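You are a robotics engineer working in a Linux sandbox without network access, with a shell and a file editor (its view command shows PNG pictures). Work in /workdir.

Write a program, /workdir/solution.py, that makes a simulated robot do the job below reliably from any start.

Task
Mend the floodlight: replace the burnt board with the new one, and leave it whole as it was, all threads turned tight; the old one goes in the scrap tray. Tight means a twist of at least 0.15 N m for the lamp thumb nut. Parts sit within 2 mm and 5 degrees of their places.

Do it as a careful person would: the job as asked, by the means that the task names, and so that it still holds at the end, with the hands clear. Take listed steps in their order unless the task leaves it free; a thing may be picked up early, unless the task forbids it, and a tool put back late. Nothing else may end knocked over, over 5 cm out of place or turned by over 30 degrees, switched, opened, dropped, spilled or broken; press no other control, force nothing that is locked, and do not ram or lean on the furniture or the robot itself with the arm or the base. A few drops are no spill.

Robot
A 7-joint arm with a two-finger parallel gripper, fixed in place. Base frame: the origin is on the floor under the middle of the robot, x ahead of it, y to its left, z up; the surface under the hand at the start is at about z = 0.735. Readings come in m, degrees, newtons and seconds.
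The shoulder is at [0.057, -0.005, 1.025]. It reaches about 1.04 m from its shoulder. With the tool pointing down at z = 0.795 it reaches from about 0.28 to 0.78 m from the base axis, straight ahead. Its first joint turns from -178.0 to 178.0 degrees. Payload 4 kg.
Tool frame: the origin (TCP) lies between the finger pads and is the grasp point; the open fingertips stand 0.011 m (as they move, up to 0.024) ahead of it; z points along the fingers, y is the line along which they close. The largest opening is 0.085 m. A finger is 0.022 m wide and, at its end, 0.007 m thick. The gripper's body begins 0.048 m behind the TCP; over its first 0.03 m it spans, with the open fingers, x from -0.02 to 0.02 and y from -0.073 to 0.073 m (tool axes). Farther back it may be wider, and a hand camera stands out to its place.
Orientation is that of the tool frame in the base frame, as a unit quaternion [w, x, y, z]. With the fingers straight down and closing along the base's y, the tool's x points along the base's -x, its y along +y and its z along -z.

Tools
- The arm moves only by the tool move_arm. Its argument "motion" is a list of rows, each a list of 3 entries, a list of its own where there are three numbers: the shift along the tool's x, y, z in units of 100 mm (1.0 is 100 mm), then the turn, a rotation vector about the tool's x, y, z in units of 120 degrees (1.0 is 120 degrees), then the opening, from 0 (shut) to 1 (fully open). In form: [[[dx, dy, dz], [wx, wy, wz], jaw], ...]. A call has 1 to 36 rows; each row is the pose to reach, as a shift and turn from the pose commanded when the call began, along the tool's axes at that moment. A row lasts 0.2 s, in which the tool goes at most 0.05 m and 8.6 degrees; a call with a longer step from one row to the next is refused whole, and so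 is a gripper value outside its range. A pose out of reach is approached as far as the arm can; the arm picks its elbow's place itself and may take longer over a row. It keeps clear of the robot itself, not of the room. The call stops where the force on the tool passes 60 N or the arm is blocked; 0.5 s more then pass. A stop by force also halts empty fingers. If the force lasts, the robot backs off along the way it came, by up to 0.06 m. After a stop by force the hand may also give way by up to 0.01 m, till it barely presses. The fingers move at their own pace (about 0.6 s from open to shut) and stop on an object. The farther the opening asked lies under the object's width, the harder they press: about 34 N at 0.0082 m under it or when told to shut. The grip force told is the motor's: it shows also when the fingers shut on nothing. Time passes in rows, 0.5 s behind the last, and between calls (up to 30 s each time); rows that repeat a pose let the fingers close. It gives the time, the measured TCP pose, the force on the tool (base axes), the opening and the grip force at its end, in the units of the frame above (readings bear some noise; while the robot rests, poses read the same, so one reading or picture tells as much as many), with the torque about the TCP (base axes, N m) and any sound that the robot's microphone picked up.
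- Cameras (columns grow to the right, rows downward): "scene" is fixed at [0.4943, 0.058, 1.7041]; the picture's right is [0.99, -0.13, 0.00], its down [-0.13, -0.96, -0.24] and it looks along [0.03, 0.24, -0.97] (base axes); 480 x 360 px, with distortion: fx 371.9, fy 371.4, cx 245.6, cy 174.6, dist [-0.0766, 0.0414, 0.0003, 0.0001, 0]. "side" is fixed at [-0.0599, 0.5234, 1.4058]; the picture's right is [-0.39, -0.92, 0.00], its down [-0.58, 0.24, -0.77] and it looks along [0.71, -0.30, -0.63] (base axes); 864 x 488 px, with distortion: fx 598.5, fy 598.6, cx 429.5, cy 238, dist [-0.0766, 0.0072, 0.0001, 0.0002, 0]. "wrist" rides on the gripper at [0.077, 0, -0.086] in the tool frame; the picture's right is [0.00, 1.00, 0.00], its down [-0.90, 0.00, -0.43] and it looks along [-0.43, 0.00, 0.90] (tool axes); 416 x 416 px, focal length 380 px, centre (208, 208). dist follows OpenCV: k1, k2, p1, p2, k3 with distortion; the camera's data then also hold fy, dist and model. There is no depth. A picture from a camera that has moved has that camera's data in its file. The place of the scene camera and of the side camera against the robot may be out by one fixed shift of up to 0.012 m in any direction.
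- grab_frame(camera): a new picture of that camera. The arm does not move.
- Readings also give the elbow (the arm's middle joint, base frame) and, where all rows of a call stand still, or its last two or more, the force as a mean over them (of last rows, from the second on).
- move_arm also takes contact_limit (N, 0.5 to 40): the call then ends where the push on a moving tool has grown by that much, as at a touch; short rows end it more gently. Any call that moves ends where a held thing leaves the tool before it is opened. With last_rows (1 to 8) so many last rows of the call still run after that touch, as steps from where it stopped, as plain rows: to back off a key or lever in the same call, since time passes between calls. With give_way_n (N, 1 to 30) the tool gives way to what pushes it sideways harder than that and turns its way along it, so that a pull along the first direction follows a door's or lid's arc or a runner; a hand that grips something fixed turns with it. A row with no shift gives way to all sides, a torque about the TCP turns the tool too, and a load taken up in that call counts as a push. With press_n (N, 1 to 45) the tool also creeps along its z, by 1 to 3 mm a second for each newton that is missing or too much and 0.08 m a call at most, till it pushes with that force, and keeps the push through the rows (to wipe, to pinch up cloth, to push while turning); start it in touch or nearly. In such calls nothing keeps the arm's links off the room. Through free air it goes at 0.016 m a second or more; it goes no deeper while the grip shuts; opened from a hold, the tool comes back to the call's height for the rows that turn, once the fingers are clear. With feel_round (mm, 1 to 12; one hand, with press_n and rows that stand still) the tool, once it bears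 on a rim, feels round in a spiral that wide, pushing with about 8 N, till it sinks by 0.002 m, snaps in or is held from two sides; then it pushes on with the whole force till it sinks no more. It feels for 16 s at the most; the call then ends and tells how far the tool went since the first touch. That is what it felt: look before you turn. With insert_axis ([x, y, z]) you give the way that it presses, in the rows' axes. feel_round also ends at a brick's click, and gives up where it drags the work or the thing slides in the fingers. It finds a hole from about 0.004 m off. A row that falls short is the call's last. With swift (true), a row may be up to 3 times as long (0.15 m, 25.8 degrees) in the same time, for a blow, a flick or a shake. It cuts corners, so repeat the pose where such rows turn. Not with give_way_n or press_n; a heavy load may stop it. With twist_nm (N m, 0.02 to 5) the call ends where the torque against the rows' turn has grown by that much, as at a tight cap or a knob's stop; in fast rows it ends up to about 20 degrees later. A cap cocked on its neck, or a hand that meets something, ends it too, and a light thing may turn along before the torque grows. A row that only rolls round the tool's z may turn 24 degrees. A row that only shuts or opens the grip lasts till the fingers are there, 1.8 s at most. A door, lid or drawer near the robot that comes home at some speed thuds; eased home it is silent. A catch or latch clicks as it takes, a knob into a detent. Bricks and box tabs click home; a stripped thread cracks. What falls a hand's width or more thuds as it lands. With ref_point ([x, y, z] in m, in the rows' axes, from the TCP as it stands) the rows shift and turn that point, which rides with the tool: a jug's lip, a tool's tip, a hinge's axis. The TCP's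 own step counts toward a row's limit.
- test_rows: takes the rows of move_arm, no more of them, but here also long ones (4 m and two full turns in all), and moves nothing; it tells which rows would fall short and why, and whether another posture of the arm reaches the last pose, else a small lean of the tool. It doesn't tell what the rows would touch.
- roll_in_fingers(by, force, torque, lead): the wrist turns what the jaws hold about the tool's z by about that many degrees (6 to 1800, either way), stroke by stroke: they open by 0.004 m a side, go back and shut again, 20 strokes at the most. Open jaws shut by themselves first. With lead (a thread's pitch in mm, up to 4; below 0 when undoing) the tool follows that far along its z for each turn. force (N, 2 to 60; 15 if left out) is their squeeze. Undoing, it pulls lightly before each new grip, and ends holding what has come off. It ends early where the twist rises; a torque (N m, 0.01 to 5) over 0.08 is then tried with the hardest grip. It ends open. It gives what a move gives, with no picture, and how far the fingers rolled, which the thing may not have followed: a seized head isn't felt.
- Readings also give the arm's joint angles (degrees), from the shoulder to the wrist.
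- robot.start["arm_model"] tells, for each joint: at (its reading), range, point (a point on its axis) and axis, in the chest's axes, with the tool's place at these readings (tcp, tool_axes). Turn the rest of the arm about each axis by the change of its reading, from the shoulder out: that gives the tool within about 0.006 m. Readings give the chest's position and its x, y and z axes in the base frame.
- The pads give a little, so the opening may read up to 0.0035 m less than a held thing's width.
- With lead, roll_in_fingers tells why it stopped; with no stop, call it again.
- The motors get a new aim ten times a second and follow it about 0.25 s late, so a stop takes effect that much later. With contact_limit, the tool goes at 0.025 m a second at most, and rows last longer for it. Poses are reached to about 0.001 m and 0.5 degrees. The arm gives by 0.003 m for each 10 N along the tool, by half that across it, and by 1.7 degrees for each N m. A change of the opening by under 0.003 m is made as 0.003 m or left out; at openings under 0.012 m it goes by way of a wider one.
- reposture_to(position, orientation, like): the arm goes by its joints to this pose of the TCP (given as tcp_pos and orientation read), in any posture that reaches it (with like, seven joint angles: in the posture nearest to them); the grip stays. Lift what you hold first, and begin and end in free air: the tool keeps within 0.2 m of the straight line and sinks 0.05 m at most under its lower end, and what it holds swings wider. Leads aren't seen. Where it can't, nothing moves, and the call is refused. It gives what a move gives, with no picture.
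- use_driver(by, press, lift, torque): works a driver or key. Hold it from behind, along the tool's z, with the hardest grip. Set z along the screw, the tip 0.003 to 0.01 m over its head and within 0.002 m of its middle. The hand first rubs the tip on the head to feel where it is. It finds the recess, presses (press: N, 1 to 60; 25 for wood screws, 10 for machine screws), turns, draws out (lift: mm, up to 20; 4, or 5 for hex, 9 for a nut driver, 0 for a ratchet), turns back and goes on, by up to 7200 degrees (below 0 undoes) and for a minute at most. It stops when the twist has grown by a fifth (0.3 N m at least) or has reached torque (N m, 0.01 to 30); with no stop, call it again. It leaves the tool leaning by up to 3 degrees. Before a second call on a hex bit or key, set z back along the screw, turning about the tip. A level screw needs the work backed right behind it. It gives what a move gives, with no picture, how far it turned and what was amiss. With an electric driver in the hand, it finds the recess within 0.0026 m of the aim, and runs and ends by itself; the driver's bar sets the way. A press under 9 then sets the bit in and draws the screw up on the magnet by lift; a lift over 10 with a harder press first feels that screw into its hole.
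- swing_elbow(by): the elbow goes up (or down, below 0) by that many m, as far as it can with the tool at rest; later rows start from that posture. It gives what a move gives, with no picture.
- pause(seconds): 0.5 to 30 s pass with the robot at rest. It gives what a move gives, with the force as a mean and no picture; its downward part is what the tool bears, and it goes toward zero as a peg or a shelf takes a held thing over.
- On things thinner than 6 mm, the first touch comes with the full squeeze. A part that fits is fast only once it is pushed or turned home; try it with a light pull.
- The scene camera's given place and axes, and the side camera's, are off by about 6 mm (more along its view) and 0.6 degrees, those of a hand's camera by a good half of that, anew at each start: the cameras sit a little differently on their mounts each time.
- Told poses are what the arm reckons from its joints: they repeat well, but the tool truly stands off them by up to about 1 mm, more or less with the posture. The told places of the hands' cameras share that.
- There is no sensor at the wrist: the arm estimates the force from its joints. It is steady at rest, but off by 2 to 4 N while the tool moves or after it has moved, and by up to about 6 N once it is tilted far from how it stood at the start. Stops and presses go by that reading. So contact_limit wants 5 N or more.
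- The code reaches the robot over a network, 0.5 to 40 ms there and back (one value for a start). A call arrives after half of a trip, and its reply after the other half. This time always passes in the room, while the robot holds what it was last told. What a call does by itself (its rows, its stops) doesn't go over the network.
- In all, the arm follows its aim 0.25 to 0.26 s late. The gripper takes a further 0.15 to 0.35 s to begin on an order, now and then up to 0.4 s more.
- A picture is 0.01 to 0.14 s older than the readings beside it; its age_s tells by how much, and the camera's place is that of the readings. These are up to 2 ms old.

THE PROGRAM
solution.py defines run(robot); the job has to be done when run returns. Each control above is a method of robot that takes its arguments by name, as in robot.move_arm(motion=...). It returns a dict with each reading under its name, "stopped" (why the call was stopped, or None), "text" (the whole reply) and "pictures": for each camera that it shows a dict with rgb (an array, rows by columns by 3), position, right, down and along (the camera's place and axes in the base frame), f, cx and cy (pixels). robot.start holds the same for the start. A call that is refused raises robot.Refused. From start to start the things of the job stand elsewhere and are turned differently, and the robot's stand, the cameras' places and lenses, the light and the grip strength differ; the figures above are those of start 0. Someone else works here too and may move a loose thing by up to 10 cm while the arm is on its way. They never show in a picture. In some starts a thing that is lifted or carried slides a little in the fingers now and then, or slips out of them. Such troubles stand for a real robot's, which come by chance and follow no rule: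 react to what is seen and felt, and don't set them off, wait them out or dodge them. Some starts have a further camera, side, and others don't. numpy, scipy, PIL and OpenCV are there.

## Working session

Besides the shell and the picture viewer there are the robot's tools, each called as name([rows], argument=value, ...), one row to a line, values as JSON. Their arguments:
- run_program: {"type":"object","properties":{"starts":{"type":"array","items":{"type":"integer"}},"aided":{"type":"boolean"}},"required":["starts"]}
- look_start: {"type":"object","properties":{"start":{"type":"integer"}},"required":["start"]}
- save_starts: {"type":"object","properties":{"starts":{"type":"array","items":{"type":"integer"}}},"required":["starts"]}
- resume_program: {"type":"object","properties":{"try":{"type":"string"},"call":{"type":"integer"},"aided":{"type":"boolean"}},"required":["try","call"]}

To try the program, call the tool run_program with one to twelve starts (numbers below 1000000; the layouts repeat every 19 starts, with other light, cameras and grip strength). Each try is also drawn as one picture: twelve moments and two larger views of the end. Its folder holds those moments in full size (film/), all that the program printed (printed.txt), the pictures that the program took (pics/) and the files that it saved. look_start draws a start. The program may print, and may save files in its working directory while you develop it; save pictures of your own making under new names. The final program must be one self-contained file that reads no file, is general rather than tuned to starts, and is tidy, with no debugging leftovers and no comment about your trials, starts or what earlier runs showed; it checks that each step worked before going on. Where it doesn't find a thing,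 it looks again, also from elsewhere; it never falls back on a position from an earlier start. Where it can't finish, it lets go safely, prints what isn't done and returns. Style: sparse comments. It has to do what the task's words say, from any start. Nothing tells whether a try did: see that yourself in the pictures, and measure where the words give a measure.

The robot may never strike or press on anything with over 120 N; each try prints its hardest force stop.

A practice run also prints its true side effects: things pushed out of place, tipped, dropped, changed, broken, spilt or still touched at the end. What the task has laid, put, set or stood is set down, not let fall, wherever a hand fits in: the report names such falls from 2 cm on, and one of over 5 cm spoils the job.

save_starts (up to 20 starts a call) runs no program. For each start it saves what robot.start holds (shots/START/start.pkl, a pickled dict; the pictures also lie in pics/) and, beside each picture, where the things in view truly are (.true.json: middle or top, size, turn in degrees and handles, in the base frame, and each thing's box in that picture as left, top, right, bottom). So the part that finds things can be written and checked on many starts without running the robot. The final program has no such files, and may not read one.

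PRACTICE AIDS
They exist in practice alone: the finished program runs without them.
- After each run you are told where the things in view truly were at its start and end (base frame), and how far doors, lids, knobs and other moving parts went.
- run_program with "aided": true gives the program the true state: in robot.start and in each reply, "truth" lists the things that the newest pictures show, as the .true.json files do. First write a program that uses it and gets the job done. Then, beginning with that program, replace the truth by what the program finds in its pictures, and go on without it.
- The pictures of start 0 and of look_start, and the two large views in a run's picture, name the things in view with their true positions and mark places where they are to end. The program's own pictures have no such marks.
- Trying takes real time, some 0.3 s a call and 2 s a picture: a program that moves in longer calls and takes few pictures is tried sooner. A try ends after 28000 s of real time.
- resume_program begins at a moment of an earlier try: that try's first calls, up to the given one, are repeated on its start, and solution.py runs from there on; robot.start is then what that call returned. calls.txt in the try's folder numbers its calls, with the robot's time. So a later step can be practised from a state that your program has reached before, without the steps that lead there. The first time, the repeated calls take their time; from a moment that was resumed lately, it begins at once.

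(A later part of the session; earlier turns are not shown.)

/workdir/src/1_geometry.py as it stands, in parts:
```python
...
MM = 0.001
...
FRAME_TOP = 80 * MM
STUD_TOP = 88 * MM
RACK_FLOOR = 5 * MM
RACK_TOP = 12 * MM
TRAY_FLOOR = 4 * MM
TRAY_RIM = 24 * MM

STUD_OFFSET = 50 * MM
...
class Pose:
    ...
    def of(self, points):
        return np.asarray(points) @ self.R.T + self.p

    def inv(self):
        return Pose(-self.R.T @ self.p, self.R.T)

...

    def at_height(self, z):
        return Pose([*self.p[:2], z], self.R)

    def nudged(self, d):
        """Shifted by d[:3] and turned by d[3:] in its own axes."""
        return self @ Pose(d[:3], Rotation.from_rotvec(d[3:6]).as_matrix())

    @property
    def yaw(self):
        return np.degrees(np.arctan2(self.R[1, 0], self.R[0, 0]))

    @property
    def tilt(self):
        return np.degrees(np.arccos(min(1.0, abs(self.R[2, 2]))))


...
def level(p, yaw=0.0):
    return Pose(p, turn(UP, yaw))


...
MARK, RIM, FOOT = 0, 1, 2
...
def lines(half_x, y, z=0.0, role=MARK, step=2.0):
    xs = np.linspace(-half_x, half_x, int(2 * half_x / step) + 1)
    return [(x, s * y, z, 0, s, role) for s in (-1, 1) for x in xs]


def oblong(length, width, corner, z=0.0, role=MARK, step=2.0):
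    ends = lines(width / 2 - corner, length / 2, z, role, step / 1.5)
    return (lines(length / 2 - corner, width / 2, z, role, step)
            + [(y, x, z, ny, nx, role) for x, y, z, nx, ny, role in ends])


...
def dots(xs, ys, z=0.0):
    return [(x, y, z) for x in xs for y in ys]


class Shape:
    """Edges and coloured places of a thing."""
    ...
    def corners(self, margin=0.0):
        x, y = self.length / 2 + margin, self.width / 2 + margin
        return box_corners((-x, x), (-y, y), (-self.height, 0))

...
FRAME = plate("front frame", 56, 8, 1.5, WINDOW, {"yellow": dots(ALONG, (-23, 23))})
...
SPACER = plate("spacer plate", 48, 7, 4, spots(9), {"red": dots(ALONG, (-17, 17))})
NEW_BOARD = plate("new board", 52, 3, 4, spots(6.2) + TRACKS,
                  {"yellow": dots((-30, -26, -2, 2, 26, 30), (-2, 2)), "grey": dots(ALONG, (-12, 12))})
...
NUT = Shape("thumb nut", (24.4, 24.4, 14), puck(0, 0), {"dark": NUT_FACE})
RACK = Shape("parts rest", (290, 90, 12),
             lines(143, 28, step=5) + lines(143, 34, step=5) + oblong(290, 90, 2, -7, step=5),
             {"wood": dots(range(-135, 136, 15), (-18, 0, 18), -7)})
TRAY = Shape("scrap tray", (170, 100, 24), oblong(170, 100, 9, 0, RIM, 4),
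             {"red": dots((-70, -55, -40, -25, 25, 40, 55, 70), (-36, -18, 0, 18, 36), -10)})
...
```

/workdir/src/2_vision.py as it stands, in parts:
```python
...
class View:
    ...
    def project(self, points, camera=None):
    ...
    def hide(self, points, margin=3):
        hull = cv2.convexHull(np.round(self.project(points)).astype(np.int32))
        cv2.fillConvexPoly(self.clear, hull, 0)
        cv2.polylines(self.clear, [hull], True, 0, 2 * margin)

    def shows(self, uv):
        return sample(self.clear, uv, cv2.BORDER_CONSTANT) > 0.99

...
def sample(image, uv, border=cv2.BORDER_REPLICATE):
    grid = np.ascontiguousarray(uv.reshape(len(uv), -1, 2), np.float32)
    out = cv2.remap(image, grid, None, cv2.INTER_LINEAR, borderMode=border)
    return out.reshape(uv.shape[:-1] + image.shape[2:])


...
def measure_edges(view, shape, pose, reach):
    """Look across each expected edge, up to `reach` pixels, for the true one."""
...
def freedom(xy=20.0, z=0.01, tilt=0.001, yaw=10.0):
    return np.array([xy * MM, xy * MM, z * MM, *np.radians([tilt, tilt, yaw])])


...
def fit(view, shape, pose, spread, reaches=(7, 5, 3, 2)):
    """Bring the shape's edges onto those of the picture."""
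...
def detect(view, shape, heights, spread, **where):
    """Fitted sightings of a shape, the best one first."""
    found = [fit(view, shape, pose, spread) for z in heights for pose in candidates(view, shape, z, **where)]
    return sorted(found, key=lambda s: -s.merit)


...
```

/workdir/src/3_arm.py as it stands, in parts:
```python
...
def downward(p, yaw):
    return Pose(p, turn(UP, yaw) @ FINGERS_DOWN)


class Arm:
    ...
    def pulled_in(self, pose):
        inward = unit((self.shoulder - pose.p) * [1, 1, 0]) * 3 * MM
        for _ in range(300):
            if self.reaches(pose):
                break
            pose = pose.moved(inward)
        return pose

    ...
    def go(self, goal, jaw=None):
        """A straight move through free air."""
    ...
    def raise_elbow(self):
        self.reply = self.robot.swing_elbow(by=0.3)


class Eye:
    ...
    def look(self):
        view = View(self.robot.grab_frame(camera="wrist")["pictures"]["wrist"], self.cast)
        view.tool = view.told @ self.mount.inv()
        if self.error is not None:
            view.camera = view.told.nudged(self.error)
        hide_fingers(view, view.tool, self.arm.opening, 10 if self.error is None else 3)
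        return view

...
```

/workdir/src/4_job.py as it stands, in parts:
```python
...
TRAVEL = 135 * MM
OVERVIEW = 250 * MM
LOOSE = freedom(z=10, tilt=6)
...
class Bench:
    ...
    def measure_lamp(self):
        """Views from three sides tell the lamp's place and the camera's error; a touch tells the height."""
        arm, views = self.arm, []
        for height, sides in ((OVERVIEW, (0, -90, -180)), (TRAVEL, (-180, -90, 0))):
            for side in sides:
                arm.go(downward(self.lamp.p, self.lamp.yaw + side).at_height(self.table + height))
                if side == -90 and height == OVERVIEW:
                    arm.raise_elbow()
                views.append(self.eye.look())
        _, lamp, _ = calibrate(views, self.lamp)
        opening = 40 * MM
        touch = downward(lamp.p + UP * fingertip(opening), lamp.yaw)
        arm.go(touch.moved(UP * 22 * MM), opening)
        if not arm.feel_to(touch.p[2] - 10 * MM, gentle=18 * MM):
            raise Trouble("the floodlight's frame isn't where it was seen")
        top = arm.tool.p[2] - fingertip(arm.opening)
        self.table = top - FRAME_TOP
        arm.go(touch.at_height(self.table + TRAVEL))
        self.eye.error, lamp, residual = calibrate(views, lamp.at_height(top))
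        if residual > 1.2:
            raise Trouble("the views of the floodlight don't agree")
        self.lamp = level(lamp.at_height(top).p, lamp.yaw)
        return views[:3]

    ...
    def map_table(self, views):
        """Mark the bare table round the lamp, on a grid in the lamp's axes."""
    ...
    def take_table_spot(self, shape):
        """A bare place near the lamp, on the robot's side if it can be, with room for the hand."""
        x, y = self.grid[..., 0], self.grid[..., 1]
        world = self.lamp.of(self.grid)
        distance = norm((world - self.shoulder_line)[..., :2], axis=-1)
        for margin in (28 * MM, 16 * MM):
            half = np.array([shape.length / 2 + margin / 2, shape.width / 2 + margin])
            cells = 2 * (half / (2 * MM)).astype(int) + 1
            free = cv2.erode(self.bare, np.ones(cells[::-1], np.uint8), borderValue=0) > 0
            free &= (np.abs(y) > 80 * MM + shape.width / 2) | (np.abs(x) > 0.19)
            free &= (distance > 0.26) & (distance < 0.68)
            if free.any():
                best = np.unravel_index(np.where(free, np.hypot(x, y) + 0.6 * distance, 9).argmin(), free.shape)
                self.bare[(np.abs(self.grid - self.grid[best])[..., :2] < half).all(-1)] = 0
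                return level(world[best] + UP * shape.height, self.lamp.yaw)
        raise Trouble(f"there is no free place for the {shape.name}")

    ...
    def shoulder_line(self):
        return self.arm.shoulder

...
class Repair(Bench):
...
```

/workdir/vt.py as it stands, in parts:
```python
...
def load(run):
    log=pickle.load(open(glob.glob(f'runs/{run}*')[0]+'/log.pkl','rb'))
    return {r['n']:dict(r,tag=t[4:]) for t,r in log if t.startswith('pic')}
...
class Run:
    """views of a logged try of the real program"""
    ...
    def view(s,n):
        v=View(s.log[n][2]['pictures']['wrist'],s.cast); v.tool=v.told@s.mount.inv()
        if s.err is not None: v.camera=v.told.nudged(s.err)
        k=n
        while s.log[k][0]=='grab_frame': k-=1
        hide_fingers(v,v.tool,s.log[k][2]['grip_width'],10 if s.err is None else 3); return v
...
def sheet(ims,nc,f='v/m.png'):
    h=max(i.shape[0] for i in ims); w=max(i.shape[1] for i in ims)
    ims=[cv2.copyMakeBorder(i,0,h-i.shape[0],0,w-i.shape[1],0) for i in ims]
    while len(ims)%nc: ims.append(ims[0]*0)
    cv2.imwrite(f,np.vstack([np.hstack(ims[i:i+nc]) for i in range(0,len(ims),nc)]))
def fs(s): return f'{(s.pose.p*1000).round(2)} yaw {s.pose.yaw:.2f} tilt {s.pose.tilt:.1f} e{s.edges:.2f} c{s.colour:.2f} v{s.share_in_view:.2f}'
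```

View /workdir/v/m.png

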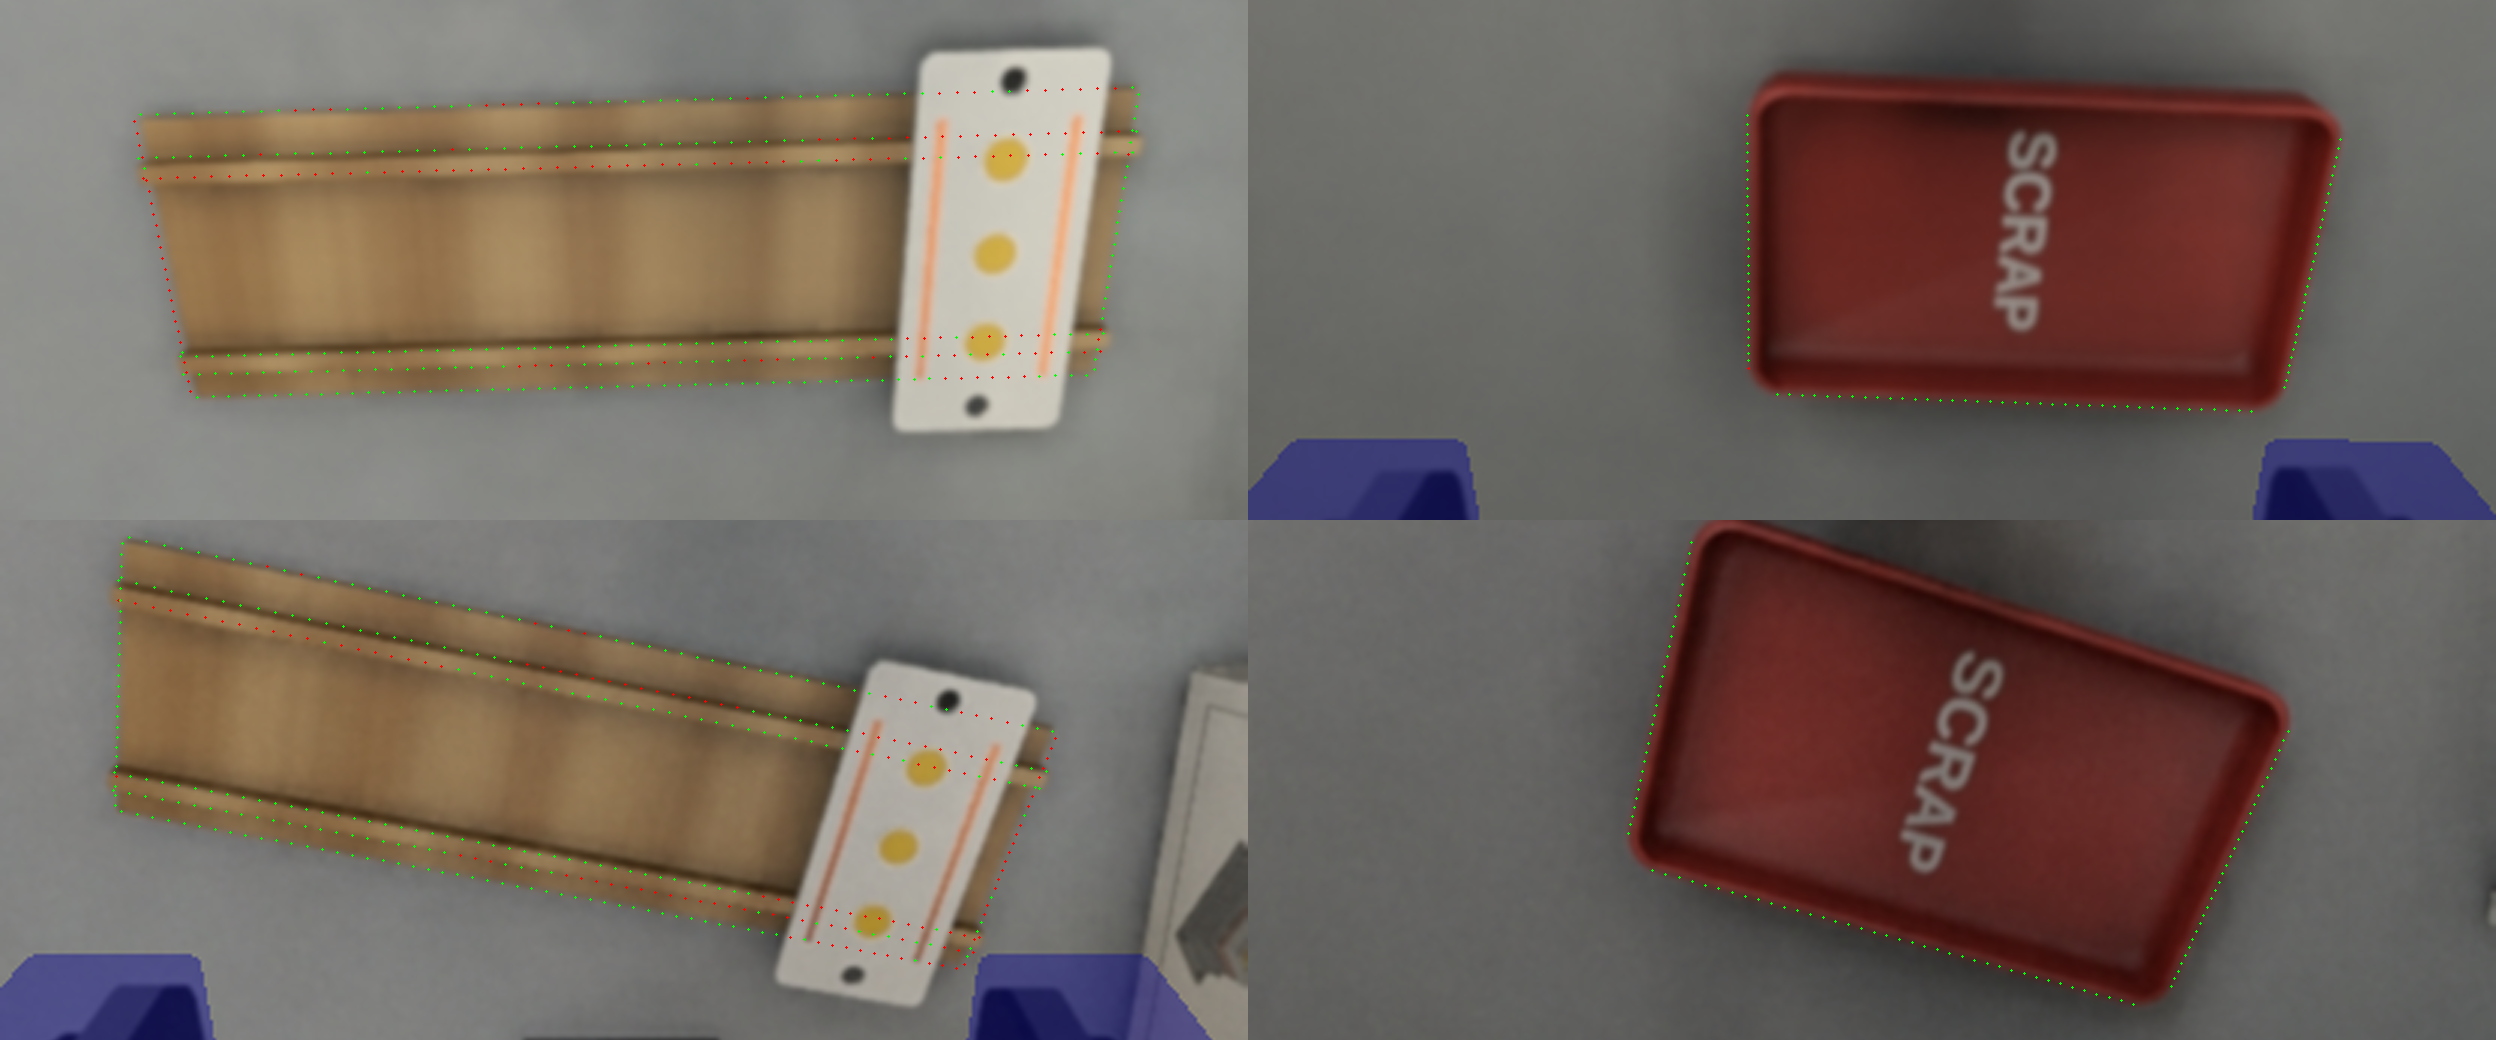

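```bash
cd /workdir; cat > t10.py <<'E'
from vt import *
from scipy.optimize import minimize
TR={0:((.391,.413,-43),(.722,.148,-47)),3:((.368,.414,-54),(.668,.216,-24)),9:((.401,.379,-57),(.663,.167,-62)),17:((.404,.557,-35),(.689,.32,-98))}
C=pickle.load(open('cal007.pkl','rb')); Rs={}
for s in TR:
    R=Rs[s]=Run(f'007_start{s}'); R.err=C[s][0]; R.lamp=level(C[s][1],C[s][2])
rk=[];tr=[]
for s,R in Rs.items():
    r,t=TR[s]; rp=level([r[0],r[1],.747],r[2]+90); tp=level([t[0],t[1],.759],t[2]+90)
    for n in (4,8,9):
        v=R.view(n); v.hide((rp@level((.105,0,.003),90)).of(NEW_BOARD.corners())); rk.append((v,rp))
    for n in (2,10): tr.append((R.view(n),tp))
def cost(sh,data):
    o=np.concatenate([measure_edges(v,sh,fit(v,sh,p,freedom(xy=2,yaw=1),(3,2)).pose,3).offsets for v,p in data]); return np.mean(np.minimum(np.abs(o),1.5))
def rack(x): return Shape('r',(290,90,12),lines(143,x[0],step=5)+lines(143,x[1],step=5)+oblong(290,90,2,x[2],RIM,step=5)+oblong(290,90,2,-12,FOOT,step=5),{"wood": dots(range(-135, 136, 15), (-18, 0, 18), -7)})
for a,b in ((28,34),(27,33),(27.5,33.5),(27,34),(26.5,33.5),(28,33)):
    print(a,b,[round(cost(rack((a,b,z)),rk),3) for z in (-5,-6,-7,-8,-9,-10)])
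def tray(x): return Shape('t',(170,100,24),oblong(170,100,9,0,RIM,4)+oblong(170-x,100-x,9,-24,FOOT,4),TRAY.colours)
print([(x,round(cost(tray(x),tr),3)) for x in (0,1,2,3,4,6)])
E
python3 t10.py
```

```text
28 34 [np.float64(0.804), np.float64(0.756), np.float64(0.714), np.float64(0.661), np.float64(0.668), np.float64(0.753)]
27 33 [np.float64(0.502), np.float64(0.453), np.float64(0.362), np.float64(0.29), np.float64(0.327), np.float64(0.43)]
27.5 33.5 [np.float64(0.647), np.float64(0.595), np.float64(0.503), np.float64(0.43), np.float64(0.463), np.float64(0.566)]
27 34 [np.float64(0.708), np.float64(0.653), np.float64(0.583), np.float64(0.528), np.float64(0.56), np.float64(0.672)]
26.5 33.5 [np.float64(0.724), np.float64(0.684), np.float64(0.607), np.float64(0.536), np.float64(0.549), np.float64(0.645)]
28 33 [np.float64(0.647), np.float64(0.596), np.float64(0.508), np.float64(0.428), np.float64(0.455), np.float64(0.556)]
[(0, np.float64(0.553)), (1, np.float64(0.51)), (2, np.float64(0.469)), (3, np.float64(0.42)), (4, np.float64(0.42)), (6, np.float64(0.375))]
```

```bash
cd /workdir; python3 - <<'E'
s=open('src/1_geometry.py').read()
s=s.replace('''             lines(143, 28, step=5) + lines(143, 34, step=5) + oblong(290, 90, 2, -7, step=5),
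             {"wood": dots(range(-135, 136, 15), (-18, 0, 18), -7)})''','''             lines(143, 27, step=5) + lines(143, 33, step=5)
             + oblong(290, 90, 2, -8, RIM, 5) + oblong(290, 90, 2, -12, FOOT, 5),
             {"wood": dots(range(-135, 136, 15), (-18, 0, 18), -8)})''')
s=s.replace("oblong(170, 100, 9, 0, RIM, 4),","oblong(170, 100, 9, 0, RIM, 4) + oblong(164, 94, 9, -24, FOOT, 4),")
s=s.replace("RACK_FLOOR = 5 * MM","RACK_FLOOR = 4 * MM").replace("TRAY_RIM = 24 * MM\n","")
open('src/1_geometry.py','w').write(s)
s=open('src/4_job.py').read()
s=s.replace('''        for height, sides in ((OVERVIEW, (0, -90, -180)), (TRAVEL, (-180, -90, 0))):
            for side in sides:
                arm.go(downward(self.lamp.p, self.lamp.yaw + side).at_height(self.table + height))
                if side == -90 and height == OVERVIEW:
                    arm.raise_elbow()
                views.append(self.eye.look())
''','''        for height, forward, sides in ((OVERVIEW, 40 * MM, (0, -90, -180)), (TRAVEL, 0, (-180, -90, 0))):
            for side in sides:
                over = self.lamp.of([0, 0 if side == -90 else forward, height - FRAME_TOP])
                arm.go(arm.pulled_in(downward(over, self.lamp.yaw + side)))
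                views.append(self.eye.look())
''')
s=s.replace('''    @property
    def shoulder_line(self):
        return self.arm.shoulder

''','').replace("self.shoulder_line","self.arm.shoulder")
open('src/4_job.py','w').write(s)
E
cat > t11.py <<'E'
from vt import *
C=pickle.load(open('cal007.pkl','rb')); ims=[]
class Fake: pass
for s in C:
    R=Run(f'007_start{s}'); R.err=C[s][0]; R.lamp=level(C[s][1],C[s][2])
    rb=Fake(); rb.start=R.log[0][2]; J=Repair(rb); J.lamp=R.lamp
    views=[R.view(n) for n in (2,3,4)]
    t=time.time(); J.map_table(views); bare=J.bare.copy(); print('map',time.time()-t)
    for n in (2,3,4,8):
        v=R.view(n)
        for sh,z in ((TRAY,.759),(RACK,.747),(NEW_BOARD,.75)):
            t=time.time(); ss=detect(v,sh,[z],freedom() if sh is not NEW_BOARD else LOOSE)
            if ss and ss[0].edges>0.4: print(s,n,sh.name,f'{time.time()-t:.1f}s',fs(ss[0]),'|',f'{ss[1].edges:.2f} {ss[1].colour:.2f}' if len(ss)>1 else '')
    im=sum(sample(v.image,v.project(J.lamp.of(J.grid)))*v.shows(v.project(J.lamp.of(J.grid)))[...,None] for v in views)/np.maximum(1,sum(v.shows(v.project(J.lamp.of(J.grid)))*1 for v in views))[...,None]
    im=im[:,:,::-1].copy(); im[...,1]+=bare*40; im=np.clip(im,0,255).astype('u1').copy()
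    for sh in (FRAME,NUT,NUT,SPACER):
        try: p=J.take_table_spot(sh)
        except Trouble as e: print(e); continue
        c=J.lamp.inv().of(p.of(sh.corners()))[:,:2]; q=((c+.32)/.002).astype(np.int32); cv2.polylines(im,[cv2.convexHull(q)],True,(0,0,255))
    ims.append(cv2.resize(im[:,::-1],None,fx=2,fy=2))
sheet(ims,2)
E
python3 t11.py
```

```text
map 0.05679965019226074
0 2 scrap tray 0.8s [724.03 152.09 759.  ] yaw 43.00 tilt 0.0 e0.90 c1.00 v0.88 | 0.60 0.90
0 2 new board 3.2s [546.29 248.52 742.52] yaw 134.33 tilt 6.9 e0.44 c0.00 v1.00 | 0.37 0.00
0 3 scrap tray 0.6s [705.8  151.13 759.  ] yaw 42.93 tilt 0.0 e0.59 c0.90 v0.45 | 0.45 1.00
0 3 new board 2.2s [528.65 257.94 758.35] yaw 136.65 tilt 6.3 e0.46 c0.00 v1.00 | 0.46 0.00
0 4 scrap tray 0.5s [379.14 410.8  759.  ] yaw 47.00 tilt 0.0 e0.56 c0.00 v1.00 | 
0 4 parts rest 0.7s [351.68 362.08 747.  ] yaw 47.05 tilt 0.0 e0.74 c1.00 v0.76 | 0.74 1.00
0 4 new board 2.4s [460.76 491.33 749.05] yaw 136.91 tilt 0.3 e0.97 c1.00 v0.93 | 0.68 0.67
0 8 scrap tray 0.5s [485.03 338.64 759.  ] yaw 135.93 tilt 0.0 e0.50 c0.00 v1.00 | 0.51 0.00
0 8 parts rest 0.7s [390.02 415.56 747.  ] yaw 48.25 tilt 0.0 e0.54 c0.86 v1.00 | 0.46 0.82
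0 8 new board 2.2s [463.54 491.06 749.39] yaw 137.04 tilt 0.2 e0.97 c1.00 v1.00 | 0.58 0.67
map 0.056891441345214844
3 2 scrap tray 0.8s [667.44 217.66 759.  ] yaw 66.34 tilt 0.0 e0.99 c1.00 v1.00 | 0.70 0.78
3 2 parts rest 1.0s [501.18 357.03 747.  ] yaw 135.16 tilt 0.0 e0.45 c0.21 v0.65 | 0.39 0.17
3 3 scrap tray 0.6s [661.84 218.2  759.  ] yaw 61.59 tilt 0.0 e0.55 c1.00 v0.62 | 0.44 0.90
3 3 new board 2.2s [451.17 477.67 749.78] yaw 126.43 tilt 0.7 e0.99 c1.00 v0.50 | 0.41 0.00
3 4 scrap tray 0.5s [377.34 394.56 759.  ] yaw 36.31 tilt 0.0 e0.47 c0.00 v0.82 | 0.70 0.00
3 4 parts rest 0.7s [321.4  374.54 747.  ] yaw 36.29 tilt 0.0 e0.86 c1.00 v0.56 | 0.79 0.82
3 4 new board 2.2s [451.57 477.64 750.86] yaw 126.29 tilt 0.9 e0.97 c1.00 v1.00 | 0.65 0.67
3 8 parts rest 0.7s [312.63 379.85 747.  ] yaw 35.34 tilt 0.0 e0.48 c1.00 v0.68 | 0.47 0.93
3 8 new board 2.2s [453.1  475.83 749.68] yaw 126.30 tilt 0.3 e1.00 c1.00 v1.00 | 0.65 0.67
there is no free place for the spacer plate
map 0.04114937782287598
9 2 scrap tray 0.6s [662.59 166.76 759.  ] yaw 27.68 tilt 0.0 e0.82 c1.00 v0.99 | 0.47 0.80
9 3 scrap tray 0.6s [663.19 166.82 759.  ] yaw 27.96 tilt 0.0 e0.90 c1.00 v0.60 | 0.70 0.76
9 3 parts rest 0.7s [389.46 364.06 747.  ] yaw 32.20 tilt 0.0 e0.66 c0.87 v0.34 | 0.53 1.00
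9 3 new board 2.2s [561.5  253.87 751.8 ] yaw 134.70 tilt 4.8 e0.44 c0.45 v1.00 | 0.45 0.00
9 4 parts rest 0.7s [349.34 338.73 747.  ] yaw 32.85 tilt 0.0 e0.90 c1.00 v0.67 | 0.80 0.91
9 4 new board 2.3s [489.14 436.77 750.37] yaw 122.76 tilt 0.9 e0.97 c1.00 v1.00 | 0.59 0.67
9 8 parts rest 0.7s [397.47 383.25 747.  ] yaw 33.34 tilt 0.0 e0.42 c0.84 v1.00 | 0.36 0.88
9 8 new board 2.4s [489.81 435.3  748.31] yaw 122.77 tilt 0.5 e0.99 c1.00 v1.00 | 0.58 0.67
map 0.03946328163146973
17 2 scrap tray 0.8s [688.4  319.83 759.  ] yaw 171.48 tilt 0.0 e0.99 c1.00 v1.00 | 0.59 0.93
17 2 parts rest 0.9s [513.   486.34 747.  ] yaw 135.05 tilt 0.0 e0.40 c0.14 v0.68 | 0.25 0.19
17 3 scrap tray 0.6s [648.7 300.9 759. ] yaw 81.61 tilt 0.0 e0.63 c0.88 v0.51 | 0.72 1.00
17 3 parts rest 0.7s [410.26 553.61 747.  ] yaw 54.33 tilt 0.0 e0.48 c0.95 v0.58 | 0.43 0.84
17 4 scrap tray 0.6s [513.96 477.44 759.  ] yaw 134.93 tilt 0.0 e0.53 c0.00 v1.00 | 0.67 0.00
17 4 parts rest 0.7s [360.81 485.96 747.  ] yaw 54.29 tilt 0.0 e0.66 c0.87 v0.69 | 0.68 0.83
17 4 new board 2.3s [464.64 645.16 747.79] yaw 144.43 tilt 0.5 e0.97 c1.00 v1.00 | 0.64 0.67
17 8 scrap tray 0.6s [532.59 548.44 759.  ] yaw 44.77 tilt 0.0 e0.40 c0.00 v0.82 | 0.56 0.00
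17 8 parts rest 0.7s [366.4  505.46 747.  ] yaw 56.23 tilt 0.0 e0.49 c0.82 v0.86 | 0.48 0.81
17 8 new board 2.3s [466.96 642.17 749.13] yaw 144.49 tilt 0.4 e0.98 c1.00 v1.00 | 0.59 0.67
there is no free place for the spacer plate
```

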